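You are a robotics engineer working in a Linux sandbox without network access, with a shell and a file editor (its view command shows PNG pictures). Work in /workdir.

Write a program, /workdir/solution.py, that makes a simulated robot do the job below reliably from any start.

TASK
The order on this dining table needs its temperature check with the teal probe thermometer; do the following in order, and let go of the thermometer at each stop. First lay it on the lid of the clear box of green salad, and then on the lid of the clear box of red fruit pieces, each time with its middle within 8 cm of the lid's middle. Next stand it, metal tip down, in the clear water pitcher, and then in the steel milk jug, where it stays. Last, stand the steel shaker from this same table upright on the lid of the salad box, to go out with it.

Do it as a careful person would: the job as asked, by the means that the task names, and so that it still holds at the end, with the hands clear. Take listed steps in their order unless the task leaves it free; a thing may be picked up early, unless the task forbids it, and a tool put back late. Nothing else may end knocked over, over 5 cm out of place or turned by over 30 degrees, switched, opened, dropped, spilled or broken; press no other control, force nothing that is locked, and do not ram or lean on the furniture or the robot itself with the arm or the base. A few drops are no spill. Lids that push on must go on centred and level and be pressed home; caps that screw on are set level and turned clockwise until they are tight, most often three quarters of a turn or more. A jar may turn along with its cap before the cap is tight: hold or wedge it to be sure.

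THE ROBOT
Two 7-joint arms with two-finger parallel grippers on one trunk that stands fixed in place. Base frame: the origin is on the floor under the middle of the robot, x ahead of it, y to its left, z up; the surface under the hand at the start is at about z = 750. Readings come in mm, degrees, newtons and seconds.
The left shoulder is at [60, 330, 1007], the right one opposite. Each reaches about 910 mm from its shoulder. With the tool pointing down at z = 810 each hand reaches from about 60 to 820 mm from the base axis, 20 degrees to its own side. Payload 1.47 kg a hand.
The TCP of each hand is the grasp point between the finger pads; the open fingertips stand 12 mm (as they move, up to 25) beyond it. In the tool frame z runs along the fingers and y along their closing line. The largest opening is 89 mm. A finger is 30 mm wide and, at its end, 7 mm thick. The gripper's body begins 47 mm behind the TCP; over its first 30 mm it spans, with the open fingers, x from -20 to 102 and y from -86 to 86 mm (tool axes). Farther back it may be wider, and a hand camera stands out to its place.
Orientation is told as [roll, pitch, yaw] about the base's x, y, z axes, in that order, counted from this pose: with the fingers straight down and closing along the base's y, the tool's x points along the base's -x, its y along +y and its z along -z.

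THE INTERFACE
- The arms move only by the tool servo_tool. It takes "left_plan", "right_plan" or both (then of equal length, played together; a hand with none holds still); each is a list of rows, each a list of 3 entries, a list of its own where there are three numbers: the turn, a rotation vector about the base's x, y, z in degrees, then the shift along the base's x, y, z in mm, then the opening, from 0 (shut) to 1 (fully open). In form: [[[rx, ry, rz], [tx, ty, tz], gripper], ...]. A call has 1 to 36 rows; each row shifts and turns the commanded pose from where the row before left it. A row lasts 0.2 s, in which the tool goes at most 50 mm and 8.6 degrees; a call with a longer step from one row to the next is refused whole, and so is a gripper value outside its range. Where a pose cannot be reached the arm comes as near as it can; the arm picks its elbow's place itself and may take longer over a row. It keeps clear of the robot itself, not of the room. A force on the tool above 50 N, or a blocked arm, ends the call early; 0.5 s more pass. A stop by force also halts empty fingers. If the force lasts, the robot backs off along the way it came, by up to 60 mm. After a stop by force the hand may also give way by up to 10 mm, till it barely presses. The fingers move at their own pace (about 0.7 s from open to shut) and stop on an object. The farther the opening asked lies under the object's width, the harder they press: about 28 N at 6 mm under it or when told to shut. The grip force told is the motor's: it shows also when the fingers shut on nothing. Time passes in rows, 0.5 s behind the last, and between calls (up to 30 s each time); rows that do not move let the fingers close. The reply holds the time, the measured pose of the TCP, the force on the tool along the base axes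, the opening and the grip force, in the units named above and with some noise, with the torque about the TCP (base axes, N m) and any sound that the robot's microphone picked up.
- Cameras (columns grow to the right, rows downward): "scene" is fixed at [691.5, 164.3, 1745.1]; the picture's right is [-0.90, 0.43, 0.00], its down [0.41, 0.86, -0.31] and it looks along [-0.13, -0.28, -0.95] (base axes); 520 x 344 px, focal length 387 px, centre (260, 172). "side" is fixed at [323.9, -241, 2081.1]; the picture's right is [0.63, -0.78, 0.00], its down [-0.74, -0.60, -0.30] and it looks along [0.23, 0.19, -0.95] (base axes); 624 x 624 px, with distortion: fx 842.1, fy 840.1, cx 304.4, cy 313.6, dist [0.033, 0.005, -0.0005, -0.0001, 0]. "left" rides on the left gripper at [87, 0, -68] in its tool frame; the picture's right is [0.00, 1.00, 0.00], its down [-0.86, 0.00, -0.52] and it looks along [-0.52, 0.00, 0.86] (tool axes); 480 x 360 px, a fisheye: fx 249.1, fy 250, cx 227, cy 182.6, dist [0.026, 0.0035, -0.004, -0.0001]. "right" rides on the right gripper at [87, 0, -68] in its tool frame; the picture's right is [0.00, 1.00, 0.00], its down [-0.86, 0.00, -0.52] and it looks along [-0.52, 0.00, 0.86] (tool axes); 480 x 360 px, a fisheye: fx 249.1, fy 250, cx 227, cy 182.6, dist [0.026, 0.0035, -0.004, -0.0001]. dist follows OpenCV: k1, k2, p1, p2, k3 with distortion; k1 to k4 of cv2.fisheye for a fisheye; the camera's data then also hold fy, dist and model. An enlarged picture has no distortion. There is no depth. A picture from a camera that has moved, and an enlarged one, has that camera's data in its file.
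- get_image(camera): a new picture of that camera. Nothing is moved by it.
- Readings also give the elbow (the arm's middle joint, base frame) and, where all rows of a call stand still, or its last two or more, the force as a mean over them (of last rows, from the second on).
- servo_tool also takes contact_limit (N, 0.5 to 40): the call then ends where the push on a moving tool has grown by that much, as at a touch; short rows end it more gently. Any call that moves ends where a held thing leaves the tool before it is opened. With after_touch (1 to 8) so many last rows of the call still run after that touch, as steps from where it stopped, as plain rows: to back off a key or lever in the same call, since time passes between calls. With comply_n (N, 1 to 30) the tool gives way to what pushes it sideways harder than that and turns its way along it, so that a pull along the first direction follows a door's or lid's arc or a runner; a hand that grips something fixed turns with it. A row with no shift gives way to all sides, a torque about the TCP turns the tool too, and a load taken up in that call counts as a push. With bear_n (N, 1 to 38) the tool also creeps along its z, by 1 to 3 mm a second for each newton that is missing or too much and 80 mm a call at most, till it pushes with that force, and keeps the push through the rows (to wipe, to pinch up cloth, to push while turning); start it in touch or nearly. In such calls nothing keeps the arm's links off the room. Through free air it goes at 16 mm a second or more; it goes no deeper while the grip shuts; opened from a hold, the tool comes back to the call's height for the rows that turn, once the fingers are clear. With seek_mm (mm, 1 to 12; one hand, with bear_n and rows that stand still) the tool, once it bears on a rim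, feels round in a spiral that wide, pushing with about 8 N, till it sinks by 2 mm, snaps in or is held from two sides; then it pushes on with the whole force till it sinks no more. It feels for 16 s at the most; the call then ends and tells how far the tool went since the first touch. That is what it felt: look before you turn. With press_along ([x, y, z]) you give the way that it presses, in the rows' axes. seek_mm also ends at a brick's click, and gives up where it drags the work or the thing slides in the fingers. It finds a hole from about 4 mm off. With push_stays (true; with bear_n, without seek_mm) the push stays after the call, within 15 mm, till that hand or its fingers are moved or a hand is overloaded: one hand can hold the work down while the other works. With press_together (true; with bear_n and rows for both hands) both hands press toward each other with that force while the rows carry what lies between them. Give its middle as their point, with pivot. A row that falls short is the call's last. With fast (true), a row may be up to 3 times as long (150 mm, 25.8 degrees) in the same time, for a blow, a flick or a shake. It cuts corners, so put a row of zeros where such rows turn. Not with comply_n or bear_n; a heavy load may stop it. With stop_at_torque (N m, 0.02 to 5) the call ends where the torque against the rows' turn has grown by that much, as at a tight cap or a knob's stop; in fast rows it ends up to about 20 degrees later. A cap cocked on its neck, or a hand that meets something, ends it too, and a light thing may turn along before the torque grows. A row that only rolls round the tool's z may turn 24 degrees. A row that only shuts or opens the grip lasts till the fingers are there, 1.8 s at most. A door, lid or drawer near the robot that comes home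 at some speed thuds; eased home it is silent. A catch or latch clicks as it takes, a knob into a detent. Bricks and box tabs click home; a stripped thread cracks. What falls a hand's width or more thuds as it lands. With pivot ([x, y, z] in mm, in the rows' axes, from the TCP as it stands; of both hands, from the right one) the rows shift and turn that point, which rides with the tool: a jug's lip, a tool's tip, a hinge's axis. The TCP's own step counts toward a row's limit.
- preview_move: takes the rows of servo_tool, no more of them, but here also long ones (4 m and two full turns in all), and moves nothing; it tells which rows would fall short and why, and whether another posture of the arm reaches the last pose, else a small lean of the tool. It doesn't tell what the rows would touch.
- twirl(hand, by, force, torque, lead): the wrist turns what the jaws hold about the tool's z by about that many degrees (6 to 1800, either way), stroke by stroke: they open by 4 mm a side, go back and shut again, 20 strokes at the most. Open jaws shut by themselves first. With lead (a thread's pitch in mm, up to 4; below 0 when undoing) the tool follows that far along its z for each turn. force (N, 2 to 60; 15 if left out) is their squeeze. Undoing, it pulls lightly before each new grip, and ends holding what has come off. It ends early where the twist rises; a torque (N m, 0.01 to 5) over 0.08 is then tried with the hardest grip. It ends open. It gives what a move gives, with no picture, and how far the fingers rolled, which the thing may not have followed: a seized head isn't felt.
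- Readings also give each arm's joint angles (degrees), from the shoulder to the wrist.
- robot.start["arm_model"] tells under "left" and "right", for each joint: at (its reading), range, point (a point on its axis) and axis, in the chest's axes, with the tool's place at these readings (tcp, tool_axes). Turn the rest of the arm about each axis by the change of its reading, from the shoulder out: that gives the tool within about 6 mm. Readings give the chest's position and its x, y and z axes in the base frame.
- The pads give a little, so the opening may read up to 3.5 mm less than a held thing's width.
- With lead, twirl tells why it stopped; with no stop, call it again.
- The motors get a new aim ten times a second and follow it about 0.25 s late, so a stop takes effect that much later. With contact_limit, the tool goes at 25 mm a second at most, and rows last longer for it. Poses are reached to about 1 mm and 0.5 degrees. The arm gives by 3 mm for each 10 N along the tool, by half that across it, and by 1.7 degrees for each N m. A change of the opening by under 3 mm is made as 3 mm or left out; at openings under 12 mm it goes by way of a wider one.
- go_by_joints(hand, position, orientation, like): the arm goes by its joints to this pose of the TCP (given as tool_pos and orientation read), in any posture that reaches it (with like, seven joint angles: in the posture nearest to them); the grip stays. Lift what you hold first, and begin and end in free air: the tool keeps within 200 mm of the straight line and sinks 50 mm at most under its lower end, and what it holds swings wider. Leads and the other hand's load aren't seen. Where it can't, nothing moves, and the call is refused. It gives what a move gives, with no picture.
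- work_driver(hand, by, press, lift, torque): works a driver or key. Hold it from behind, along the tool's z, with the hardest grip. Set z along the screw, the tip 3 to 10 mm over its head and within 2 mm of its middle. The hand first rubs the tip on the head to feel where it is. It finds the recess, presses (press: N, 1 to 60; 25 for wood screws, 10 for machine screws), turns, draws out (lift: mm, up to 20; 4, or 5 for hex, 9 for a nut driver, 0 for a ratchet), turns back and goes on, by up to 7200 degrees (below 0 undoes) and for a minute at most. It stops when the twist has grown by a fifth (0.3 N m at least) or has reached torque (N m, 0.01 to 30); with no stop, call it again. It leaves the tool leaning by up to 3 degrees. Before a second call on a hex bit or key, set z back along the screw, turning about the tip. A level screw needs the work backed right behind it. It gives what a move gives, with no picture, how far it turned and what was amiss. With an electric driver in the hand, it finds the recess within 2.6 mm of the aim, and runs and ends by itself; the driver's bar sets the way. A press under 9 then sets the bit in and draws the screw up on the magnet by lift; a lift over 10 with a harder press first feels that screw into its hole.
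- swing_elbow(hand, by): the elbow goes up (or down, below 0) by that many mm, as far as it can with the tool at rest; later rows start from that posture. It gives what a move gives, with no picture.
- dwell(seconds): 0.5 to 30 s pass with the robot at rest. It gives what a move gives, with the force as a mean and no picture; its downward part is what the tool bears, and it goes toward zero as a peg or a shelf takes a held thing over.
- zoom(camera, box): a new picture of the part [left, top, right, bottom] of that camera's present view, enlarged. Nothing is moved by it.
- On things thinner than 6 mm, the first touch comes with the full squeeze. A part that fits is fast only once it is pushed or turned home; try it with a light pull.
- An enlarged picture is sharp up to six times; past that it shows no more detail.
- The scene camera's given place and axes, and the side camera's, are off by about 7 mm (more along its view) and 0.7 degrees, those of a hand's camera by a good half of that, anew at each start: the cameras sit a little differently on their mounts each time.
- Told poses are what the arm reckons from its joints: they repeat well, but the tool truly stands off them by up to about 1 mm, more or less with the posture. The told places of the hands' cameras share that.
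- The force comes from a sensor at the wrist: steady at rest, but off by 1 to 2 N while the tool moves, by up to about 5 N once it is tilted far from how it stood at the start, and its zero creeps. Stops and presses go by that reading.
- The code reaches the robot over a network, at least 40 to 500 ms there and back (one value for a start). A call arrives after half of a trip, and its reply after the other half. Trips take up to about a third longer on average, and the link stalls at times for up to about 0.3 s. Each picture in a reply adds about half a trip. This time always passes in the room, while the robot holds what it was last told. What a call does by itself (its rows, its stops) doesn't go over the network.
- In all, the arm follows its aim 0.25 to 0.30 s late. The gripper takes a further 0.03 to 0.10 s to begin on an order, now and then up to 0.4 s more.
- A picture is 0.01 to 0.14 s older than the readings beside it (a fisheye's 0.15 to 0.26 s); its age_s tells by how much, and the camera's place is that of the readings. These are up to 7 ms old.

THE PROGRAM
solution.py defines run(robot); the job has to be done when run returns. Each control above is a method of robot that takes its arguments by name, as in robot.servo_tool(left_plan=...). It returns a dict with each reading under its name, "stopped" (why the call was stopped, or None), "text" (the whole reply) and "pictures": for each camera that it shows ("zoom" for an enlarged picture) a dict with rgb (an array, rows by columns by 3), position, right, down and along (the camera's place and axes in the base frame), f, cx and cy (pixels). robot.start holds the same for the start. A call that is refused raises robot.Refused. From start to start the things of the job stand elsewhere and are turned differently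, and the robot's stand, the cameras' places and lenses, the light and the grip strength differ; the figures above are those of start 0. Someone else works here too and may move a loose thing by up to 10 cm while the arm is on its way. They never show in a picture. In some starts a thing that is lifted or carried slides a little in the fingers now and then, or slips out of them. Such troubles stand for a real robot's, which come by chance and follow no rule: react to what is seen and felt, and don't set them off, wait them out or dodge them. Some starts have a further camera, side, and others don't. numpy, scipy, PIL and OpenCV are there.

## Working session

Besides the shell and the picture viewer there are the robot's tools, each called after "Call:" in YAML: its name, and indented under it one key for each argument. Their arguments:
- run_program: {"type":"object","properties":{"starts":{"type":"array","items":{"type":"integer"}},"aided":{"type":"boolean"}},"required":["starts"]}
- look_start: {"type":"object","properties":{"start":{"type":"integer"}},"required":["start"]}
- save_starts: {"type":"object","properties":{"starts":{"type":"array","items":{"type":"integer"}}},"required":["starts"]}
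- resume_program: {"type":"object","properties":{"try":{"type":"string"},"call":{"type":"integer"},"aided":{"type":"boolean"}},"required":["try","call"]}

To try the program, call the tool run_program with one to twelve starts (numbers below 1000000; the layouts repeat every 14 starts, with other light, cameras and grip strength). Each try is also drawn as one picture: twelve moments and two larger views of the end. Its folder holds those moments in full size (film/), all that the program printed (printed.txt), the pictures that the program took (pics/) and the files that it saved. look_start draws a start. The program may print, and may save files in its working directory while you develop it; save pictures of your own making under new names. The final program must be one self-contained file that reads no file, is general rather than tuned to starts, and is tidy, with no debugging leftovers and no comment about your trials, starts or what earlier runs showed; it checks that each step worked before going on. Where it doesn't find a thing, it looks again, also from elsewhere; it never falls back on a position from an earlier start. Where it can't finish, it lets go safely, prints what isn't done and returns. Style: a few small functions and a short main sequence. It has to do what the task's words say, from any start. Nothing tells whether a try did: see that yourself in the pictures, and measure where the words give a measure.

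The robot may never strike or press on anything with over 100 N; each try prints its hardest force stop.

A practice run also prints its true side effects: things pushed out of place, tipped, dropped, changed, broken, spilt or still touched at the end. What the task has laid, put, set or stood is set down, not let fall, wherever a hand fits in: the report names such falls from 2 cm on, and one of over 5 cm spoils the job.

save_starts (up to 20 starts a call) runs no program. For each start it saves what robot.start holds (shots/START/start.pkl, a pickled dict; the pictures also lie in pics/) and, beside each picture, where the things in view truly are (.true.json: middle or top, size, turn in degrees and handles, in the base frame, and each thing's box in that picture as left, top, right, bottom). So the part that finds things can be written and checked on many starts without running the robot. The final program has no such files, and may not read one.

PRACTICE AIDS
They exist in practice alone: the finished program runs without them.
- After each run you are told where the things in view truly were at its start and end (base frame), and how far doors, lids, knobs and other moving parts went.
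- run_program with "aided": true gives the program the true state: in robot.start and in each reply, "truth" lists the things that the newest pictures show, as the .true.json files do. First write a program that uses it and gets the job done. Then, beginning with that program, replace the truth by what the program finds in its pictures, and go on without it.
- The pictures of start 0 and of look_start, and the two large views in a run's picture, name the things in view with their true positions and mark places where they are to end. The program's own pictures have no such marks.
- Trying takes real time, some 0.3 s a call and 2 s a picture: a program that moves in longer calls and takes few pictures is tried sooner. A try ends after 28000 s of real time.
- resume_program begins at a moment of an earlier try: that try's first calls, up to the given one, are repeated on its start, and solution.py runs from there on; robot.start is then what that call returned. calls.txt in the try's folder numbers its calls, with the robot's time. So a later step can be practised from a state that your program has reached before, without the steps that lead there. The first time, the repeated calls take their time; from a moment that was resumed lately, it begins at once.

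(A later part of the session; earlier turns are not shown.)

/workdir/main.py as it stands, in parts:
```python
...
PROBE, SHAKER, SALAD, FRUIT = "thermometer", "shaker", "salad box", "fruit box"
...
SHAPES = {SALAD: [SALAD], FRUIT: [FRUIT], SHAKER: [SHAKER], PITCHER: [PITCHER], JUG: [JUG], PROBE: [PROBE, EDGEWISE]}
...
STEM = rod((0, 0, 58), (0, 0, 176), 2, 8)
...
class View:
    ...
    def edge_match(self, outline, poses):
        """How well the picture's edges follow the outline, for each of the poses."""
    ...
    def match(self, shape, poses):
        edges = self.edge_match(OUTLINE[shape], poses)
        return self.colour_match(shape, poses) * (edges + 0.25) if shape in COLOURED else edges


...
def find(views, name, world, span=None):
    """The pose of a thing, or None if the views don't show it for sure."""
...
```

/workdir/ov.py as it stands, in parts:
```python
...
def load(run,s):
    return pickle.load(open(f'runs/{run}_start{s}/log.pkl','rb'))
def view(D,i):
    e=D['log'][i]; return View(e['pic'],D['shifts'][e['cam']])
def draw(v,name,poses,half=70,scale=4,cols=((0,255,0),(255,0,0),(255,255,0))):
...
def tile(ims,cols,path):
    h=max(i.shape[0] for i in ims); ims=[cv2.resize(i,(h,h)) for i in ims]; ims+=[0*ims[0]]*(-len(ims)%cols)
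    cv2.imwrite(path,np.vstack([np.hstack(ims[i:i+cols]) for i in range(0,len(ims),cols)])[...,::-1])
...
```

```bash
cd /workdir; sed -n 420,900p main.py
```

```text
        for yaw, tilt in grid(range(0, 360, 15), range(0, 61, 10)):
            yield np.array([*at[:3], yaw, 0]), along(np.array([*at[:3], yaw, tilt]), -2), 0
        return
    for thing in (at, flipped(at)):
        if stands(at):
            for turn in range(-30, 31, 10):
                yield thing, along(compose(thing, [0, 0, -38, 0, turn]), -12), -0.2 * abs(turn)
            continue
        for tilt, offset in grid(range(-10, 51, 5), [-38, -25, -10, 10, 25, 40, 48, 80, 105, 130, 160]):
            (c, s), spot, by_stem = heading(tilt), along(thing, offset), offset > 55
            rise = fingertip(32) * c + 15 * abs(s) - 7
            back = 0.5 * (rise - 3) * s / c * heading(thing[3])
            yield thing, np.array([*(spot[:2] - back), spot[2] + rise, thing[3], tilt]), -0.1 * abs(offset - 5) - 200 * by_stem


def spots(name, target, at, margin=18):
    """The poses in which a thing can be left at the target. In a vessel the tip keeps a margin from the wall."""
    poses = at * [1, 1, 1, 0, 0] + grid([0], [0], [REST[name]], range(0, 360, 10), [0])
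    if name == SHAKER:
        return poses
    if target in VESSEL:
        foot, rim, height = VESSEL[target]
        span, rise = foot - margin + rim - 9, height - 6
        poses[:, :2] += (foot - margin) * heading(poses[:, 3])
        poses[:, 2], poses[:, 4] = TABLE + 5, np.degrees(np.arctan2(span, rise) - np.arcsin(10 / np.hypot(span, rise)))
    poses = along(poses, -TIP) if target in VESSEL else along(poses + [0, 0, 0, 0, 90], -20)
    return np.vstack([poses, flipped(poses)])


def clear_shift(name, pose):
    """The straight way from where a thing rests to free air."""
    z = axes(pose)[..., 2]
    out = np.concatenate([-90 * z[..., :2], np.broadcast_to([182.0, 0, 0], z.shape)], -1)
    return np.where((name == PROBE) & stands(pose)[..., None], out, [0, 0, 45.0, 0, 0])


def approach(hand, grip):
    ready = along(grip, -90)
    return [overhead(hand, ready, 1000), ready, grip]


def free_places(world, name):
    """Some open places on the table, between the other things."""
    others = np.array([at for n, at in world.items() if n != name])
    places = np.random.default_rng(0).dirichlet(np.full(len(others), 0.5), 60) @ others * [1, 1, 0, 0, 0] + [0, 0, TABLE, 0, 0]
    return places[np.argsort(-gap(places[:, None, :3], 0, posts(world, [name])))[:12]]


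def placings(world, hand, name, target, hold):
    """The spots at the target, with their scores for a hand that has the thing at the offset hold."""
    if target == ASIDE:
        goals = np.vstack([spots(name, target, place)[::3] for place in free_places(world, name)])
    else:
        goals = spots(name, target, world[target])
    ends, cones = holding(goals, hold), posts(world, [name] if target in VESSEL else [name, target])
    room = np.min([hand_gap(hand, p, OPEN[name], cones) for p in (ends, along(ends, -60))], 0)
    score = merit(hand, ends, np.minimum(room, load_gap(name, goals, posts(world, [name, target])) + 10))
    score[stretch(hand, ends + clear_shift(name, goals)) > REACH] = -np.inf
    ahead = np.where(goals[:, 4:] < 0, flipped(goals), goals)
    if target in VESSEL:  # lean it so that the grip stands over the middle of the table
        inward = np.mean(list(world.values()), 0)[:2] - world[target][:2]
        score += 15 * (goals[:, 4] > 0) - 0.04 * heading(ahead[:, 3]) @ inward
    elif name == PROBE and target != SALAD:  # lay it so that it can next be taken by its end and stood up
        near, again = "left" if world[PITCHER][1] > 0 else "right", compose(ahead, [21, 0, -47, 0, -45])
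        score += 0.7 * np.maximum(merit(near, again, hand_gap(near, again, OPEN[name], cones)), -50)
    return goals, score


def plans(world, name, target):
    """The grasps from which the thing can be put at the target, best first: hand, hand's pose, hold."""
    at, found = world[name], []
    cones = posts(world, [name] + [n for n in (SALAD, FRUIT) if apart(world[n], at) < 70 and at[2] > LID])
    for hand in SIDE:
        for thing, grip, bonus in grasps(name, at):
            hold, grip = relative(grip, thing), unwound(hand, grip)
            way = line(approach(hand, grip) + [grip + clear_shift(name, thing)], 30)
            score = bonus + merit(hand, grip, hand_gap(hand, way, OPEN[name], cones).min())
            if np.isfinite(score) and stretch(hand, way).max() < REACH:
                found.append((score + placings(world, hand, name, target, hold)[1].max(), hand, grip, hold))
    return [plan[1:] for plan in sorted(found, key=lambda plan: -plan[0]) if np.isfinite(plan[0])]


def carry_way(world, hand, name, hold, start, hover):
    """The lowest way from start to hover that keeps hand and load clear, else the least tight one, or None."""
    cones = np.vstack([posts(world, [name]), [600, 0, 2000, 2000, TABLE + 1]])
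    best, least_lack = None, 12
    for up, down in sorted(np.ndindex(9, 9), key=sum):
        way = [start, overhead(hand, start, start[2] + 25 * up), overhead(hand, hover, hover[2] + 25 * down), hover]
        path = line(way, 12)
        room = np.minimum(hand_gap(hand, path, 60, cones), load_gap(name, compose(path, hold), cones))
        need = np.min([room[k] - 3 + 0.2 * apart(path, path[k]) for k in (0, -1)], 0)
        lack = max(np.max(np.minimum(need, 25) - room), 0)
        if lack < least_lack and stretch(hand, path).max() < REACH + 2:
            best, least_lack = way[1:], lack
    return best


def is_placed(world, name, target):
    at, place = world[name], world[target]
    if target in VESSEL:
        return stands(at) and apart(along(at, TIP), place) < 65 and along(at, TIP)[2] < TABLE + 25
    level = abs(at[2] - LID - REST[name]) < 10 and abs(at[4] - (90 if name == PROBE else 0)) < 10
    return level and (apart(along(at, 62.5), place) < 65 if name == PROBE else apart(at, place) < 25)


# ---------------------------------------------------------------- moving

class Rig:
    """The robot's arms and cameras, in terms of poses and views."""

    def __init__(self, robot):
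        self.robot, self.state = robot, robot.start
        self.opening = {hand: 1.0 for hand in SIDE}
        self.shifts = {}

    def picture(self, camera):
        return self.robot.get_image(camera=camera)["pictures"][camera]

    def view(self, camera):
        return View(self.picture(camera), self.shifts[camera])

    def look(self):
        return [self.view(camera) for camera in self.shifts]

    def rotation(self, hand):
        return Rotation.from_euler("xyz", self.state[hand + "_orientation"], degrees=True).as_matrix() * [-1, 1, -1]

    def pose(self, hand):
        r = self.rotation(hand)
        yaw = np.degrees(np.arctan2(r[0, 1], -r[1, 1]))
        tilt = np.degrees(np.arctan2(r[:2, 2] @ heading(yaw), -r[2, 2]))
        return unwound(hand, np.array([*self.state[hand + "_tool_pos"], yaw, tilt]))

    def is_at(self, hand, pose, slack=4):
        return np.abs(unwound(hand, pose) - self.pose(hand)).max() < slack

    def holds(self, hand, name):
        return HELD[name][0] < self.state[hand + "_width"] < HELD[name][1] and "left the tool" not in str(self.state["stopped"])

    def rows(self, hand, way, step):
        path = line([self.pose(hand)] + [unwound(hand, pose) for pose in way], step)
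        frames = np.array([self.rotation(hand), *axes(path[1:])])
        turns = Rotation.from_matrix(frames[1:] @ np.swapaxes(frames[:-1], 1, 2)).as_rotvec(degrees=True)
        return [[turn.tolist(), shift.tolist(), self.opening[hand]] for turn, shift in zip(turns, np.diff(path[:, :3], axis=0))]

    def reaches(self, hand, *way):
        rows = next(r for r in (self.rows(hand, way, step) for step in (30, 45, 70, 110, 200)) if len(r) <= 36)
        return "fall short" not in self.robot.preview_move(**{hand + "_plan": rows})["text"]

    def move(self, hand, *way, step=25, touch=None):
        """Go along the way, with touch only till the push grows by that many newtons. Tells whether the hand arrived."""
        rows = self.rows(hand, way, min(step, 10) if touch else step)
        for i in range(0, len(rows), 36):
            self.state = self.robot.servo_tool(**{hand + "_plan": rows[i:i + 36]}, **({"contact_limit": touch} if touch else {}))
            if self.state["stopped"]:
                return False
        return self.is_at(hand, way[-1])

    def attempt(self, control, **arguments):
        try:
            self.state = control(**arguments)
        except self.robot.Refused:
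            return False
        return True

    def fly(self, hand, pose):
        """Bring an empty hand to the pose, high over everything and in the arm's plain posture."""
        now, high = self.pose(hand), unwound(hand, overhead(hand, pose, 1100))
        if self.is_at(hand, pose):
            return True
        if now[2] < 1070:
            self.move(hand, overhead(hand, now, 1000), overhead(hand, now, 1100))
        side = float(bearing(hand, high))
        angles = Rotation.from_matrix(axes(high) * [-1, 1, -1]).as_euler("xyz", degrees=True)
        self.attempt(self.robot.go_by_joints, hand=hand, position=high[:3].tolist(), orientation=angles.tolist(),
                     like=[-SIDE[hand] * side, 0, 0, 100, 0, 60, side - float(high[3])])
        return self.is_at(hand, pose) or self.reaches(hand, high, pose) and self.move(hand, high, pose)

    def park(self, hand):
        self.fly(hand, mirrored(hand, STATION))

    def raise_elbow(self, hand):
        return self.attempt(self.robot.swing_elbow, hand=hand, by=250)

    def jaws(self, hand, width):
        self.opening[hand] = min(width / 88.9, 1.0)
        self.state = self.robot.servo_tool(**{hand + "_plan": [[[0, 0, 0], [0, 0, 0], self.opening[hand]]]})

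    def back_off(self, hand):
        self.move(hand, along(self.pose(hand), -90), touch=8)

    def let_go(self, hand, name):
        self.jaws(hand, OPEN[name])
        self.back_off(hand)

    def set_down(self, hand, name):
        """Lower the thing straight down till it touches, and leave it there."""
        self.move(hand, raised(self.pose(hand), -400), touch=4)
        self.let_go(hand, name)


# ---------------------------------------------------------------- the job

def survey(rig, world, wanted):
    """Look over the table and note where the things are; look again from elsewhere if a wanted one doesn't show."""
    for lookouts in LOOKOUTS:
        pictures = {hand: [] for hand in SIDE}
        for pose in lookouts:
            for hand in SIDE:
                rig.fly(hand, mirrored(hand, pose))
            for hand in SIDE:
                pictures[hand].append(rig.picture(hand))
        rig.shifts = rig.shifts or {hand: hand_camera_shift(pictures[hand]) for hand in SIDE}
        views = [View(picture, rig.shifts[hand]) for hand in SIDE for picture in pictures[hand]]
        for name in SHAPES:
            at = find(views, name, world)
            if at is not None:
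                world[name], wanted = at, wanted - {name}
        if not wanted:
            rig.shifts["scene"] = scene_camera_shift(rig.picture("scene"), world)
            return
    raise Trouble("I can't find the " + " and the ".join(sorted(wanted)))


def seek(rig, world, name):
    """Find a thing anew: from where the hands are, or else by a survey."""
    at = find(rig.look(), name, world, 250)
    if at is None:
        survey(rig, world, {name})
    else:
        world[name] = at


def go_to_grasp(rig, world, name, target, spent):
    """Bring a hand over the thing for the best grasp that is within reach and unlike the spent ones."""
    for hand, grip, hold in plans(world, name, target):
        if len(spent) > 30 or any(hand == h and np.abs(grip - g).max() < 9 for h, g in spent):
            continue
        rig.park("left" if hand == "right" else "right")
        above, ready, _ = approach(hand, grip)
        lifted = grip + clear_shift(name, world[name])
        if (rig.is_at(hand, ready, 25) or rig.fly(hand, above)) and rig.reaches(hand, ready, grip, lifted):
            return hand, grip, hold
        spent.append((hand, grip))
    return None


def is_still_at(view, name, at):
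    for shape in SHAPES[name]:
        offset = climb(lambda d: view.edge_match(OUTLINE[shape], compose(at, d)), [2, 2, 2, 0, 0])
        now = compose(at, offset)[None]
        if np.linalg.norm(offset) < 8 and view.edge_match(OUTLINE[shape], now) > 0.6 and view.colour_match(shape, now) > 0.15:
            return True
    return False


def pick_up(rig, world, name, hand, grip, hold):
    """Take the thing, looking on the way whether it is still there. Tells whether the hand has it."""
    rig.jaws(hand, OPEN[name])
    if not rig.move(hand, along(grip, -90), touch=6):
        rig.back_off(hand)
        return False
    planned, seen = compose(grip, hold), find(rig.look(), name, world, 150)
    if seen is None or np.linalg.norm((seen - planned)[:3]) > 12:
        return False
    world[name], seen = seen, flipped(seen) if planned[4] < 0 else seen.copy()
    seen[3] = planned[3] if name == SHAKER else wrap(seen[3], planned[3])
    if np.abs(seen - planned)[3:].max() > 10:
        return False
    grip = holding(seen, hold)
    if rig.move(hand, along(grip, -60), grip, touch=5) and is_still_at(rig.view(hand), name, seen):
        rig.jaws(hand, 0)
        if rig.holds(hand, name):
            rig.move(hand, grip + clear_shift(name, seen), step=15)
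        if rig.holds(hand, name):
            return True
    rig.let_go(hand, name)
    return False


def carry(rig, world, hand, name, hold, goals):
    """Carry the thing to just over the first of the goals that the arm can reach, and return that goal."""
    for goal in goals:
        end = unwound(hand, holding(goal, hold))
        way = carry_way(world, hand, name, hold, rig.pose(hand), end + clear_shift(name, goal))
        if way and (rig.reaches(hand, *way, end) or rig.raise_elbow(hand) and rig.reaches(hand, *way, end)):
            return goal if rig.holds(hand, name) and rig.move(hand, *way) else None
    return None


def lower(rig, hand, name, hold, goal):
    """Lower the thing till it touches. Tells whether that was at the goal; if not, it is lifted again."""
    end = holding(goal, hold)
    hover = end + clear_shift(name, goal)
    rig.move(hand, hover, end + 9 * unit(hover - end), touch=4)
    if rig.holds(hand, name) and rig.pose(hand)[2] < end[2] + SLIDE:
        rig.move(hand, end, raised(end, -12), step=1.5, touch=3)
        if rig.state["stopped"] and rig.holds(hand, name):
            return True
    rig.move(hand, hover, touch=15)
    return False


def has_moved(views, world, target):
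    """Whether the target shows clearly in another place, which is then noted."""
    at = find(views, target, world, 130)
    if at is None or apart(at, world[target]) < 12:
        return False
    new, old = total(views, View.match, target, [at, fit(views, target, world[target])])
    if new > 2 * old:
        world[target] = at
    return new > 2 * old


def seen_hold(rig, views, hand, hold):
    """How the thermometer sits in the hand: as it was taken, unless it has clearly slid."""
    pose, shape = rig.pose(hand), PROBE if rig.state[hand + "_width"] > 26 else EDGEWISE

    def score(holds):
        return total(views, View.match, shape, compose(pose, holds)) + total(views, View.edge_match, STEM, compose(pose, holds)) / 2

    holds = hold + grid(range(-32, 33, 4), [0], range(-16, 37, 4), [0], range(-28, 29, 4))
    same, slid = (start + climb(lambda d: score(start + d) - 0.006 * (d * d).sum(1), [2, 1, 2, 1, 2])
                  for start in (hold, holds[np.argmax(score(holds))]))
    return slid if score(slid) > 1.15 * score(same) else hold


def put_down(rig, world, name, target, hand, grip, hold):
    """Set the held thing down at the target, or failing that where it was. Tells whether it was left at the target."""
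    origin, missed = compose(grip, hold), []
    for back in [False] * 6 + [True] * 2:
        goals, scores = placings(world, hand, name, target, hold)
        goals = [goals[k] for k in np.argsort(-scores) if np.isfinite(scores[k])]
        goals = [g for g in goals if all(abs(wrap(g[3] - m[3])) > 25 for m in missed)][:12:2]
        goal = carry(rig, world, hand, name, hold, [origin] if back else goals)
        if goal is not None and not back and target != ASIDE:
            views, taken = rig.look(), hold
            hold = seen_hold(rig, views, hand, hold) if target in VESSEL else hold
            if has_moved(views, world, target) or np.abs(hold - taken).max() > 3:
                continue
        if goal is not None:
            if lower(rig, hand, name, hold, goal):
                world[name] = flipped(goal) if goal[4] < 0 else goal
                rig.let_go(hand, name)
                return not back
            missed.append(goal)
        rig.state = rig.robot.dwell(seconds=1.5)
        if not rig.holds(hand, name):
            rig.let_go(hand, name)
            return False
    rig.set_down(hand, name)
    return False


def transfer(rig, world, name, target):
    """Put a thing at the target. If no grasp leads there, it is first left where it can be taken in a better way."""
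    spent, surveys = [], 0
    for _ in range(14):
        for stop in [target] + [PITCHER] * (target == JUG) + [ASIDE]:
            plan = go_to_grasp(rig, world, name, stop, spent)
            if plan:
                break
        if plan:
            put = pick_up(rig, world, name, *plan) and put_down(rig, world, name, stop, *plan)
            seek(rig, world, name)
            if put and is_placed(world, name, target):
                return
            spent.append(plan[:2])
        elif surveys < 2:
            survey(rig, world, {name})
            spent, surveys = [], surveys + 1
        else:
            raise Trouble(f"I can't get hold of the {name} where it is")
    raise Trouble(f"the {name} doesn't stay at the {target}")


def confirm(rig, world, name, target):
    """See with the hands clear that a thing is still at its target, and put it back if it isn't."""
    for hand in SIDE:
        rig.park(hand)
    seek(rig, world, name)
    if not is_placed(world, name, target):
        transfer(rig, world, name, target)


def run(robot):
    rig, world = Rig(robot), {}
    left = [(transfer, *step) for step in STEPS] + [(confirm, *step) for step in STEPS[-2:]]
    try:
        survey(rig, world, set(SHAPES))
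        while left:
            action, name, target = left[0]
            action(rig, world, name, target)
            left.pop(0)
    except (Trouble, robot.Refused) as trouble:
        print(f"Stopped: {trouble}. Not done: " + ", ".join(f"{a.__name__} {n} at {t}" for a, n, t in left))
    for hand in SIDE:
        for name in HELD:
            if rig.opening[hand] == 0 and rig.holds(hand, name):
                rig.set_down(hand, name)
        rig.park(hand)
```

```bash
cd /workdir; ps aux | grep -E "ev5|st5" | head; wc -l e0.txt e1.txt; cat ev5.py; cat st5.py; cat dbg.py; cat drop.py
```

```text
agent     5038  0.0  0.0   4320  2652 ?        S    03:07   0:00 grep -E ev5|st5
  184 e0.txt
  202 e1.txt
  386 total
import sys,glob,pickle,numpy as np
from ov import *
runs=[d for p in sys.argv[2:] for d in sorted(glob.glob(f'runs/{p}_start*'))][int(sys.argv[1])::2]
for d in runs:
    D=pickle.load(open(d+'/log.pkl','rb'))
    for c in D['calls']:
        if c['f']!='find' or c['name']!=PROBE: continue
        e=D['log'][c['ids'][-1]]
        if not any(t['name']=='probe thermometer' and 'centre' in t for j in c['ids'] for t in D['log'][j]['truth'] or []): continue
        T=e['true'][PROBE]; V=[view(D,j) for j in c['ids']]
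        out=find(V,PROBE,c['world'],c['span'] or None)
        def err(o):
            if o is None: return np.full(5,99.)
            x=o-T; x[3]=wrap(x[3]); return x
        print(d[5:],c['ids'][0],int(stands(T)),*err(c['out']).round(1),*err(out).round(1),round(T[2]),round(T[4]),flush=True)
import numpy as np,sys
R=[l.split() for f in ('e0.txt','e1.txt') for l in open(f)]
A=np.array([r[1:] for r in R],float); np.set_printoptions(suppress=True,linewidth=150)
for st in (0,1):
    B=A[A[:,1]==st]; print(st,len(B))
    for k in (2,7): print('  rms',np.sqrt((np.minimum(np.abs(B[:,k:k+5]),20)**2).mean(0)).round(1),'p95',np.percentile(np.abs(B[:,k:k+5]),95,0).round(1))
for r,a in zip(R,A):
    if np.abs(a[7:12]).max()>7 or abs(a[9])>4: print(r[0],r[1],r[2],'new',*r[8:])


# ---- debug tail
import pickle as _pk, time as _tm
_N = open("notes.txt", "w"); _LOG = []; _TRUE = {}; _RIG = []
def _note(*a): print(*a, file=_N, flush=True)
def _r(v): return None if v is None else np.round(np.asarray(v, float), 1).tolist()
_AGE = {}
def _truth(ts):
    for t in ts or []:
        if "centre" not in t: continue
        n = {"probe thermometer": PROBE, "oregano shaker": SHAKER}.get(t["name"], t["name"]); c = np.array(t["centre"], float)
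        _AGE[n] = len(_LOG)
        if n == PROBE:
            d = unit(c - t["handles"][0]); _TRUE[n] = np.array([*(c - 62.5 * d), np.degrees(np.arctan2(d[1], d[0])), np.degrees(np.arccos(-d[2]))])
        elif n == SHAKER: _TRUE[n] = np.array([c[0], c[1], c[2] + 44, 0, t.get("tilt", 0)])
        elif n in VESSEL:
            d = unit(np.array(t["handles"][0][:2]) - c[:2]); _TRUE[n] = np.array([*(c[:2] - 29 * d), c[2] + VESSEL[n][2] / 2, np.degrees(np.arctan2(d[1], d[0])), 0])
        elif n in (SALAD, FRUIT): _TRUE[n] = np.array([c[0], c[1], LID, t["yaw"], 0])
def _picture(self, camera):
    q = self.robot.get_image(camera=camera); _truth(q.get("truth")); p = q["pictures"][camera]; p["id"] = len(_LOG)
    _LOG.append(dict(cam=camera, pic=p, truth=q.get("truth"), true=dict(_TRUE), poses={h: self.pose(h) for h in SIDE}, clock=self.state["clock"])); _RIG[:] = [self]
    return p
Rig.picture = _picture
_CALLS = []
def _wrap(name, show):
    f = globals()[name]
    def g(*a):
        t = _tm.time(); pre = show(a, None, True); out = f(*a); s = show(a, out, False)
        if s: _note(s, "(%.1fs)" % (_tm.time() - t))
        return out
    globals()[name] = g
def _sfind(a, out, pre):
    if pre: return
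    views, name = a[:2]; _CALLS.append(dict(f="find", ids=[v.picture.get("id") for v in views], name=name, world=dict(a[2]), span=a[3:] and a[3], out=out))
    s = "    find %s %s %s" % (name, [v.picture.get("id") for v in views], _r(out))
    if out is not None:
        s += " ev %s" % np.round([max(float(v.match(k, out[None])[0]) for k in SHAPES[name]) for v in views], 2).tolist()
        if name in _TRUE and _AGE[name] >= views[0].picture["id"]:
            d = out - _TRUE[name]; d[3] = 0 if name == SHAKER else (d[3] + 45) % 90 - 45 if name in (SALAD, FRUIT) else wrap(d[3]); s += " err %s%s" % (_r(d), " BAD" * int(np.abs(d).max() > 8))
    return s
_wrap("find", _sfind)
_wrap("go_to_grasp", lambda a, o, pre: None if pre else "%s -> %s: %s t=%.0f" % (a[2], a[3], o and (o[0], _r(o[1]), _r(o[2])), a[0].state["clock"]))
_wrap("pick_up", lambda a, o, pre: None if pre else "  pick %s width %s" % (o, a[0].state[a[3] + "_width"]))
def _sstill(a, o, pre):
    if pre: return
    _CALLS.append(dict(f="still", ids=[a[0].picture.get("id")], name=a[1], at=a[2], out=o))
    return "    still %s [%s]" % (o, a[0].picture.get("id"))
_wrap("is_still_at", _sstill)
_wrap("carry", lambda a, o, pre: None if pre else "  carry %s width %s" % (_r(o), a[0].state[a[2] + "_width"]))
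def _slower(a, o, pre):
    rig, hand, name, hold, goal = a
    if pre:
        _CALLS.append(dict(f="hover", ids=list(range(len(_LOG) - 3, len(_LOG))), name=name, hand=hand, hold=hold, pose=rig.pose(hand), goal=goal))
        if name in _TRUE and name == PROBE and _AGE[name] >= len(_LOG) - 3 and np.abs(_LOG[-1]["poses"][hand] - rig.pose(hand)).max() < 3:
            h = rig.pose(hand); T = _TRUE[name] if abs(wrap(_TRUE[name][3] - h[3])) < 90 else flipped(_TRUE[name]); d = relative(h, T) - hold; d[3] = wrap(d[3]); _note("    true slide", _r(d))
        return
    return "  lower %s off %s" % (o, _r(rig.pose(hand) - unwound(hand, holding(goal, hold))))
_wrap("lower", _slower)
_wrap("seen_hold", lambda a, o, pre: None if pre or o is a[3] else "    SLID %s" % _r(o - a[3]))
_wrap("has_moved", lambda a, o, pre: None if pre or not o else "    MOVED %s" % a[2])
_wrap("is_placed", lambda a, o, pre: None if pre else "  placed %s" % o)
_mv = Rig.move
def _move(self, hand, *way, **k):
    ok = _mv(self, hand, *way, **k)
    if not ok and k.get("step") != 1.5: _note("    move", hand, "short by", _r(unwound(hand, way[-1]) - self.pose(hand)), str(self.state["stopped"])[:110], self.state[hand + "_width"], "t", self.state["clock"])
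    return ok
Rig.move = _move
_re = Rig.reaches
def _reaches(self, hand, *way):
    ok = _re(self, hand, *way)
    if not ok: _note("    no reach", hand, _r(way[-1]))
    return ok
Rig.reaches = _reaches
def _attempt(self, control, **k):
    try: self.state = control(**k)
    except self.robot.Refused as x:
        _note("    refused", k, str(x)[:160]); return False
    return True
Rig.attempt = _attempt
_run = run
def run(robot):
    try: _run(robot)
    finally: _pk.dump(dict(log=_LOG, calls=_CALLS, shifts=_RIG[0].shifts), open("log.pkl", "wb"))


# ---- practice only: provoked drops
_DR = dict(n=0, rng=None, name=None, shaker=0)
_mv2 = Rig.move
_carry = carry
def carry(rig, world, hand, name, hold, goals):
    _DR["name"] = name
    try: return _carry(rig, world, hand, name, hold, goals)
    finally: _DR["name"] = None
def _move2(self, hand, *way, **k):
    name = _DR["name"]
    if _DR["rng"] is None: _DR["rng"] = np.random.default_rng(int(self.robot.start["pictures"]["scene"]["rgb"].sum()) % 100000 + 1)
    rng = _DR["rng"]
    if name and (name == PROBE and _DR["n"] < 3 and rng.random() < 0.55 or name == SHAKER and _DR["shaker"] < 1):
        _DR["n"] += 1; _DR["shaker"] += name == SHAKER
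        rows = self.rows(hand, way, 25); rows = rows[:min(36, rng.integers(2, len(rows) + 1))]
        self.state = self.robot.servo_tool(**{hand + "_plan": rows})
        _note("    DROP", name, _r(self.pose(hand)))
        self.jaws(hand, 88.9); self.robot.dwell(seconds=1); self.jaws(hand, 0)
        return False
    return _mv2(self, hand, *way, **k)
Rig.move = _move2
```

```bash
cd /workdir; python3 st5.py; cut -d' ' -f1 e0.txt e1.txt | sort | uniq -c | wc -l
```

```text
0 229
  rms [3.2 5.7 4.6 4.9 3.9] p95 [ 5.8 12.6  6.  14.8 10.2]
  rms [2.3 2.7 1.9 3.5 2. ] p95 [2.9 4.4 0.  1.3 0. ]
1 161
  rms [5.6 6.1 6.8 8.  6.4] p95 [19.1 77.2 99.  72.8 61.7]
  rms [4.5 4.8 4.8 4.5 4.6] p95 [4.1 5.7 7.8 6.3 4.5]
012_start43 35 0 new 99.0 99.0 99.0 99.0 99.0 820 90
012_start49 54 0 new 0.2 7.3 0.0 0.4 0.0 760 90
012_start49 57 0 new -0.2 7.2 0.0 -0.2 0.0 760 90
012_start49 67 0 new -1.6 7.3 0.0 1.3 0.0 760 90
012_start49 110 1 new 99.0 99.0 99.0 99.0 99.0 914 28
012_start49 113 1 new 99.0 99.0 99.0 99.0 99.0 914 28
012_start49 163 1 new -1.1 0.4 -6.4 0.7 3.7 914 28
012_start49 166 1 new -1.1 0.4 -6.6 0.7 3.8 914 28
012_start49 172 1 new -1.0 -0.3 -7.8 -3.4 4.5 914 28
012_start49 175 1 new -2.7 0.6 -6.8 -3.2 3.9 914 28
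012_start49 178 1 new -2.7 0.6 -6.7 -3.2 3.9 914 28
012_start49 181 1 new -13.1 -80.7 -138.7 75.6 91.2 914 28
012_start49 184 1 new 99.0 99.0 99.0 99.0 99.0 914 28
012_start49 187 1 new -21.3 -96.7 -154.0 -119.3 61.7 914 28
012_start49 190 1 new -21.2 -96.7 -154.0 -119.5 61.7 914 28
012_start51 11 0 new 1.9 0.2 0.0 179.2 0.0 760 90
012_start51 17 0 new 1.2 -0.3 0.0 178.7 0.0 760 90
012_start42 77 0 new 0.5 -0.8 6.5 -0.9 12.0 766 90
012_start42 93 0 new 0.2 1.4 0.0 179.2 0.0 826 90
012_start42 96 0 new 0.1 1.5 0.0 179.4 0.0 826 90
012_start42 181 1 new 41.2 -77.2 -84.4 -7.1 36.4 914 28
012_start42 184 1 new 43.5 -80.4 -89.0 -7.5 37.0 914 28
012_start46 0 0 new -0.7 -4.6 0.0 -179.2 0.0 760 90
012_start46 17 0 new 99.0 99.0 99.0 99.0 99.0 760 90
14
```

```bash
cd /workdir; cat ov.py; for s in 43 49 51 42 46; do echo == $s; grep -E "^012_start$s " e0.txt e1.txt | cut -d: -f2 | awk '{print}' | awk '{ if ($9>7||$9<-7||$10>7||$10<-7||$11>4||$11<-4||$12>7||$12<-7) print}' ; done
```

```text
import pickle,sys,numpy as np,cv2
from main import *
def load(run,s):
    return pickle.load(open(f'runs/{run}_start{s}/log.pkl','rb'))
def view(D,i):
    e=D['log'][i]; return View(e['pic'],D['shifts'][e['cam']])
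def draw(v,name,poses,half=70,scale=4,cols=((0,255,0),(255,0,0),(255,255,0))):
    c=v.project(poses[0][:3]); img=v.picture['rgb']
    M=np.float32([[scale,0,-(c[0]-half)*scale],[0,scale,-(c[1]-half)*scale]])
    out=cv2.warpAffine(img,M,(2*half*scale,)*2,flags=cv2.INTER_CUBIC)
    for pose,col in zip(poses,cols):
        points, runs, face, other, rounding = np.split(np.array(OUTLINE[name]), [3, 6, 9, 12], 1); P=pose[None]
        rays = np.einsum("nji,nj->ni", axes(P), v.eye - P[:, :3])[:, None] - points
        shown = np.einsum("nki,ki->nk", rays, face) * np.einsum("nki,ki->nk", rays, other) < 0
        o = unit(np.cross(runs, rays)); pts = points + rounding * o * np.sign((o * (face + other)).sum(-1, keepdims=True))
        for p in v.project(place_points(P,pts))[0][shown[0]]:
            q=(p-c+half)*scale; cv2.circle(out,(int(q[0]),int(q[1])),2,col,-1)
    return out
def tile(ims,cols,path):
    h=max(i.shape[0] for i in ims); ims=[cv2.resize(i,(h,h)) for i in ims]; ims+=[0*ims[0]]*(-len(ims)%cols)
    cv2.imwrite(path,np.vstack([np.hstack(ims[i:i+cols]) for i in range(0,len(ims),cols)])[...,::-1])
if __name__=='__main__':
    ims=[]
    for a in sys.argv[1:]:
        run,s,i=a.split(':'); D=load(run,s); i=int(i)
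        c=next(c for c in D['calls'] if c['f']=='find' and c['ids'][0]==i and c['name']==PROBE)
        print(a,{k:v.round(1) for k,v in D['shifts'].items()})
        T=D['log'][c['ids'][-1]]['true'][PROBE]
        V=[view(D,j) for j in c['ids']]
        print([ [round(float(v.match(PROBE,p[None])[0]),2) for v in V] for p in (T,c['out'])])
        for v in V:
            near=np.linalg.norm(v.eye-T[:3])<300
            ims.append(draw(v,PROBE,[T,c['out']],*((100,2) if near else (40,5))))
    tile(ims,3,'v/ov.png')
== 43
012_start43 35 0 99.0 99.0 99.0 99.0 99.0 99.0 99.0 99.0 99.0 99.0 820 90
== 49
012_start49 54 0 0.1 7.4 0.0 0.4 0.0 0.2 7.3 0.0 0.4 0.0 760 90
012_start49 57 0 -0.2 7.0 0.0 -0.2 0.0 -0.2 7.2 0.0 -0.2 0.0 760 90
012_start49 67 0 -1.6 7.3 0.0 1.3 0.0 -1.6 7.3 0.0 1.3 0.0 760 90
012_start49 110 1 99.0 99.0 99.0 99.0 99.0 99.0 99.0 99.0 99.0 99.0 914 28
012_start49 113 1 99.0 99.0 99.0 99.0 99.0 99.0 99.0 99.0 99.0 99.0 914 28
012_start49 163 1 -11.0 -75.0 -125.1 -105.4 34.2 -1.1 0.4 -6.4 0.7 3.7 914 28
012_start49 166 1 1.3 -2.3 2.3 -17.3 -2.0 -1.1 0.4 -6.6 0.7 3.8 914 28
012_start49 172 1 -0.8 -2.2 -11.1 -14.6 6.4 -1.0 -0.3 -7.8 -3.4 4.5 914 28
012_start49 175 1 2.3 2.3 -8.0 -1.4 4.7 -2.7 0.6 -6.8 -3.2 3.9 914 28
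012_start49 178 1 -19.1 14.5 -154.0 -1.3 61.7 -2.7 0.6 -6.7 -3.2 3.9 914 28
012_start49 181 1 -13.0 -87.6 -148.6 72.8 86.2 -13.1 -80.7 -138.7 75.6 91.2 914 28
012_start49 184 1 -14.4 -94.7 -160.6 70.7 87.4 99.0 99.0 99.0 99.0 99.0 914 28
012_start49 187 1 -21.6 -97.7 -154.0 -119.4 61.7 -21.3 -96.7 -154.0 -119.3 61.7 914 28
012_start49 190 1 99.0 99.0 99.0 99.0 99.0 -21.2 -96.7 -154.0 -119.5 61.7 914 28
== 51
012_start51 11 0 1.5 0.1 0.0 -179.2 0.0 1.9 0.2 0.0 179.2 0.0 760 90
012_start51 17 0 1.6 -0.6 0.0 -0.0 0.0 1.2 -0.3 0.0 178.7 0.0 760 90
== 42
012_start42 77 0 1.4 -1.6 3.3 2.0 11.5 0.5 -0.8 6.5 -0.9 12.0 766 90
012_start42 93 0 5.3 -0.8 -6.0 0.9 0.0 0.2 1.4 0.0 179.2 0.0 826 90
012_start42 96 0 1.6 -0.3 -2.6 8.0 9.1 0.1 1.5 0.0 179.4 0.0 826 90
012_start42 181 1 41.2 -77.2 -84.4 -7.1 36.4 41.2 -77.2 -84.4 -7.1 36.4 914 28
012_start42 184 1 43.5 -80.4 -89.0 -7.5 37.0 43.5 -80.4 -89.0 -7.5 37.0 914 28
== 46
012_start46 0 0 -0.7 -4.6 0.0 -179.2 0.0 -0.7 -4.6 0.0 -179.2 0.0 760 90
012_start46 17 0 -21.1 -58.2 34.4 159.1 26.2 99.0 99.0 99.0 99.0 99.0 760 90
```

```bash
cd /workdir; cat > ov2.py <<'EOF'
from ov import *
ims=[]
for a in sys.argv[1:]:
    run,s,i=a.split(':'); D=load(run,s); i=int(i)
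    c=next(c for c in D['calls'] if c['f']=='find' and c['ids'][0]==i and c['name']==PROBE)
    T=D['log'][c['ids'][-1]]['true'][PROBE]
    V=[view(D,j) for j in c['ids']]
    out=find(V,PROBE,c['world'],c['span'] or None)
    print(a,'true',T.round(1),'out',None if out is None else out.round(1),'span',c['span'],'was',c['world'].get(PROBE,np.zeros(5)).round())
    P=[T]+([out] if out is not None else [])
    print([ [round(float(v.match(k,p[None])[0]),2) for v in V] for p in P for k in SHAPES[PROBE]])
    print('stem',[ [round(float(v.edge_match(STEM,p[None])[0]),2) for v in V] for p in P])
    for v in V[:3]:
        near=np.linalg.norm(v.eye-T[:3])<300
        ims.append(draw(v,PROBE,P,*((130,2) if near else (65,4))))
tile(ims,3,'v/ov.png')
EOF
python3 ov2.py 012:51:11 012:51:17 012:42:93
```

```text
012:51:11 true [ 548.7   51.1  760.  -145.8   90. ] out [550.7  51.2 760.   33.3  90. ] span 250 was [471. -38. 760. 196.  90.]
[[1.33, 1.26, 0.54], [1.29, 0.46, 0.62], [1.44, 1.46, 0.51], [1.4, 0.6, 0.66]]
stem [[0.02, 0.58, -0.13], [0.04, 0.37, 0.43]]
012:51:17 true [ 548.7   51.1  760.  -145.8   90. ] out [549.9  50.8 760.   32.9  90. ] span 250 was [550.  51. 760. 214.  90.]
[[1.35, 1.3, 0.5], [1.33, 0.76, 0.37], [1.47, 1.46, 0.48], [1.44, 0.62, 0.38]]
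stem [[0.01, 0.83, -0.0], [0.07, 0.24, 0.47]]
012:42:93 true [595.  -10.5 826.   79.8  90. ] out [595.2  -9.2 826.  259.1  90. ] span 150 was [587. -49. 724.  79. 101.]
[[0.86, 0.14, 0.15], [1.13, 0.23, 0.96], [0.76, 0.03, 0.18], [1.08, 0.28, 1.08]]
stem [[0.51, 0.0, 0.09], [0.13, -0.01, 0.54]]
```

View /workdir/v/ov.png

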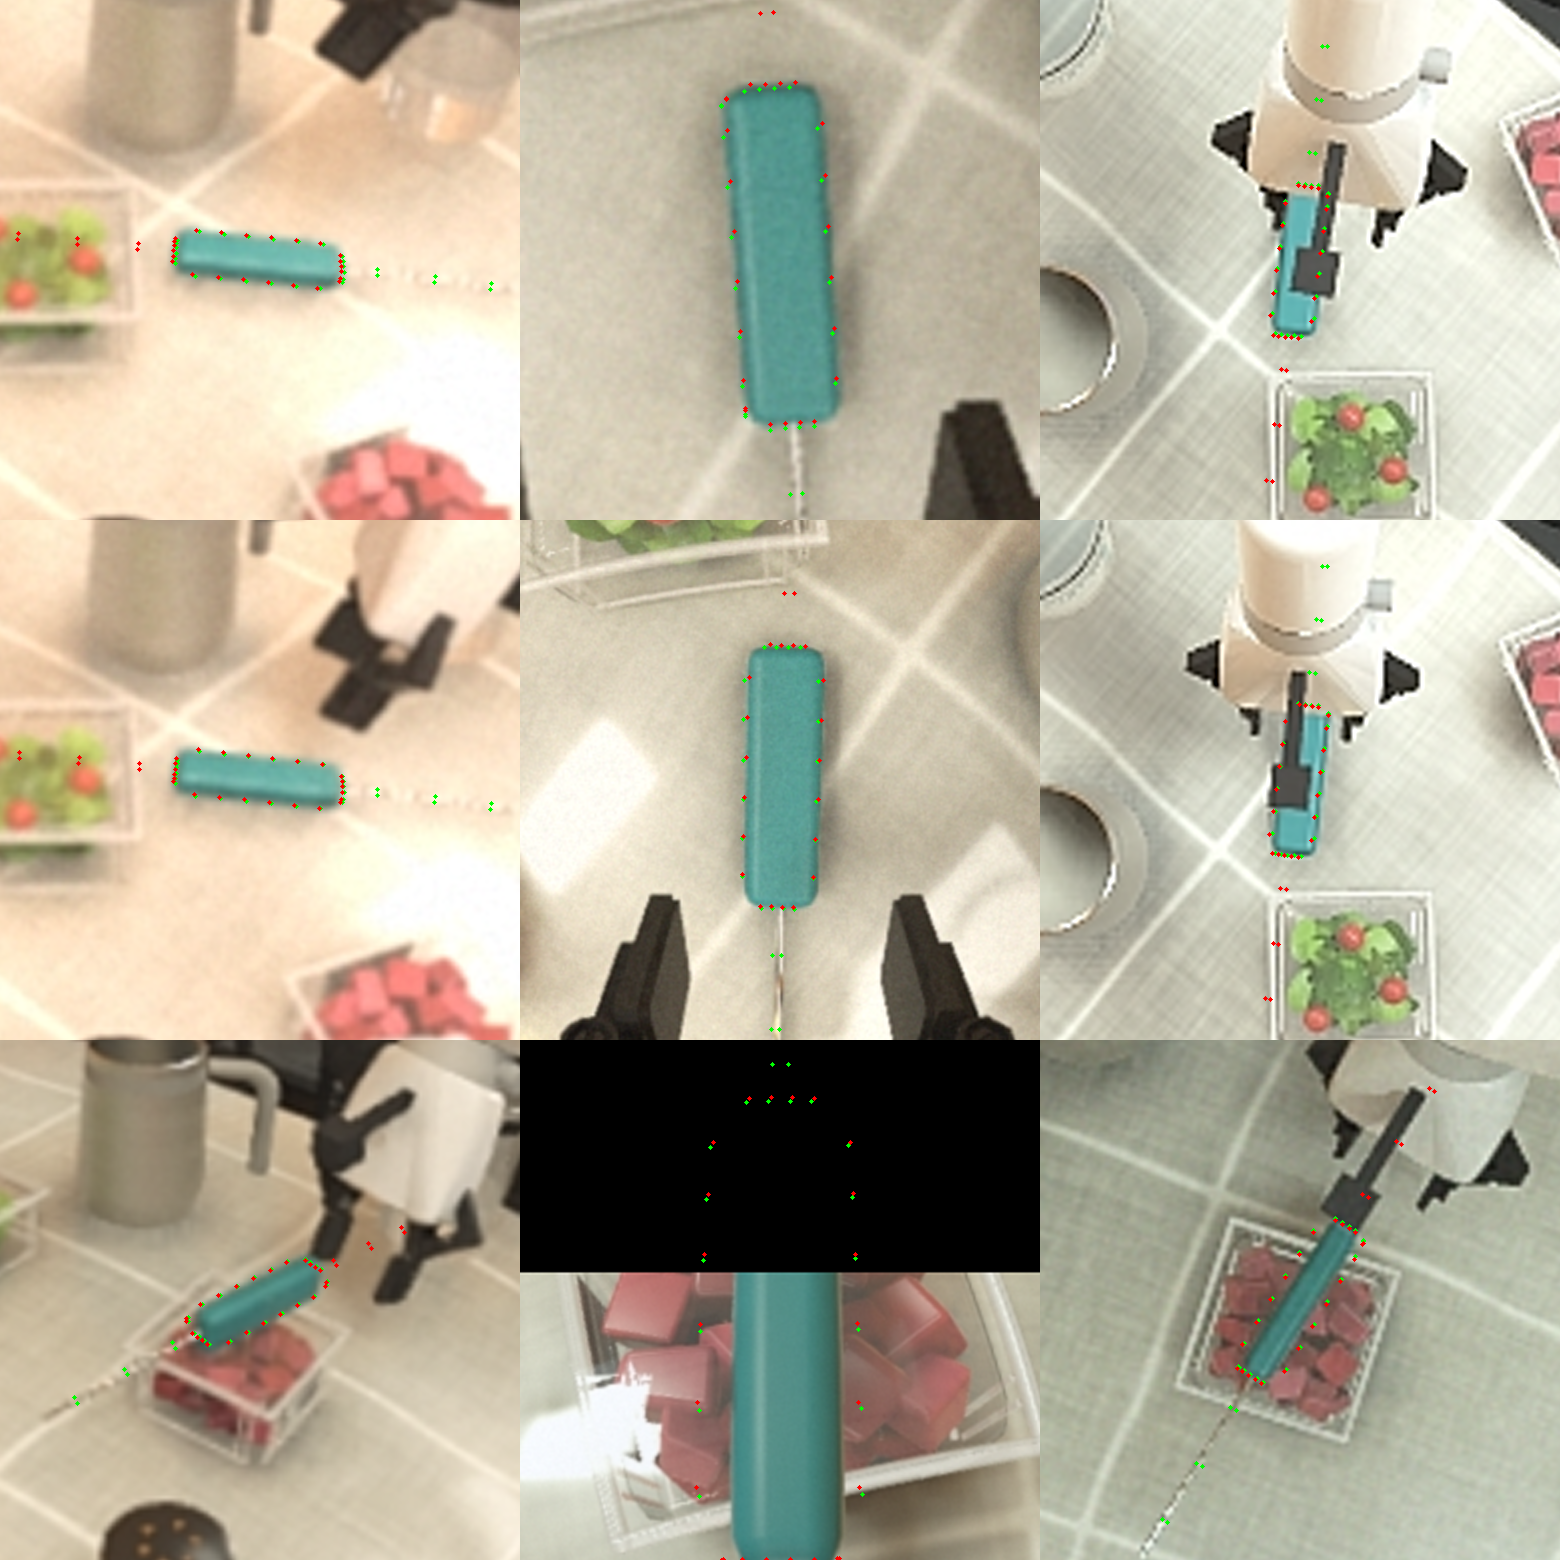

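```bash
cd /workdir; ls runs/*/log.pkl | cut -d/ -f2 | cut -d_ -f1 | uniq -c; kill -- -$(cat /tmp/bash_jobs.1000/592cc0a7cef0/pid); python3 st5.py | tail -32; python3 ov2.py 012:46:17 012:43:35 012:46:0
```

```text
     12 005
      4 006
      8 008
      4 009
     12 010
     12 011
     12 012
0 261
  rms [3.  5.4 4.3 4.6 3.7] p95 [ 5.3 11.9  6.   8.   9.1]
  rms [2.2 2.6 1.8 3.3 1.9] p95 [2.9 4.  0.  1.4 0. ]
1 180
  rms [5.3 5.8 6.5 7.6 6.1] p95 [14.6 75.1 99.  70.8 61.7]
  rms [4.3 4.6 4.6 4.3 4.4] p95 [4.2 5.7 7.1 6.3 4.5]
012_start43 35 0 new 99.0 99.0 99.0 99.0 99.0 820 90
012_start49 54 0 new 0.2 7.3 0.0 0.4 0.0 760 90
012_start49 57 0 new -0.2 7.2 0.0 -0.2 0.0 760 90
012_start49 67 0 new -1.6 7.3 0.0 1.3 0.0 760 90
012_start49 110 1 new 99.0 99.0 99.0 99.0 99.0 914 28
012_start49 113 1 new 99.0 99.0 99.0 99.0 99.0 914 28
012_start49 163 1 new -1.1 0.4 -6.4 0.7 3.7 914 28
012_start49 166 1 new -1.1 0.4 -6.6 0.7 3.8 914 28
012_start49 172 1 new -1.0 -0.3 -7.8 -3.4 4.5 914 28
012_start49 175 1 new -2.7 0.6 -6.8 -3.2 3.9 914 28
012_start49 178 1 new -2.7 0.6 -6.7 -3.2 3.9 914 28
012_start49 181 1 new -13.1 -80.7 -138.7 75.6 91.2 914 28
012_start49 184 1 new 99.0 99.0 99.0 99.0 99.0 914 28
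012_start49 187 1 new -21.3 -96.7 -154.0 -119.3 61.7 914 28
012_start49 190 1 new -21.2 -96.7 -154.0 -119.5 61.7 914 28
012_start51 11 0 new 1.9 0.2 0.0 179.2 0.0 760 90
012_start51 17 0 new 1.2 -0.3 0.0 178.7 0.0 760 90
011_start21 65 1 new 5.8 -1.1 7.1 -0.2 -5.0 915 27
012_start42 77 0 new 0.5 -0.8 6.5 -0.9 12.0 766 90
012_start42 93 0 new 0.2 1.4 0.0 179.2 0.0 826 90
012_start42 96 0 new 0.1 1.5 0.0 179.4 0.0 826 90
012_start42 181 1 new 41.2 -77.2 -84.4 -7.1 36.4 914 28
012_start42 184 1 new 43.5 -80.4 -89.0 -7.5 37.0 914 28
012_start46 0 0 new -0.7 -4.6 0.0 -179.2 0.0 760 90
012_start46 17 0 new 99.0 99.0 99.0 99.0 99.0 760 90
011_start32 57 1 new -0.3 0.8 -1.4 10.1 1.2 915 27
012:46:17 true [621.  -18.1 760.  102.   90. ] out None span 250 was [ 357. -212.  760.   69.   90.]
[[0.72, 0.44, 0.31], [0.42, 0.48, 0.26]]
stem [[0.41, 0.46, 0.51]]
012:43:35 true [423.2  21.  820.  125.3  90. ] out None span 250 was [810.  91. 820. 289.  90.]
[[0.57, 0.93, 0.68], [0.86, 0.9, 0.85]]
stem [[0.49, 0.39, 0.48]]
012:46:0 true [ 354.9 -210.1  760.    68.4   90. ] out [ 354.3 -214.7  760.   249.2   90. ] span () was [0. 0. 0. 0. 0.]
[[0.76, 0.0, 0.18, 0.9, 0.0, 0.68], [0.27, 0.0, 0.24, 0.53, 0.0, 0.63], [0.71, 0.0, 0.21, 1.08, 0.0, 0.99], [0.29, 0.0, 0.29, 0.71, 0.0, 0.75]]
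stem [[-0.08, -0.25, -0.07, 0.15, 0.64, 0.56], [0.06, 0.72, 0.25, 0.09, -0.0, 0.3]]
```

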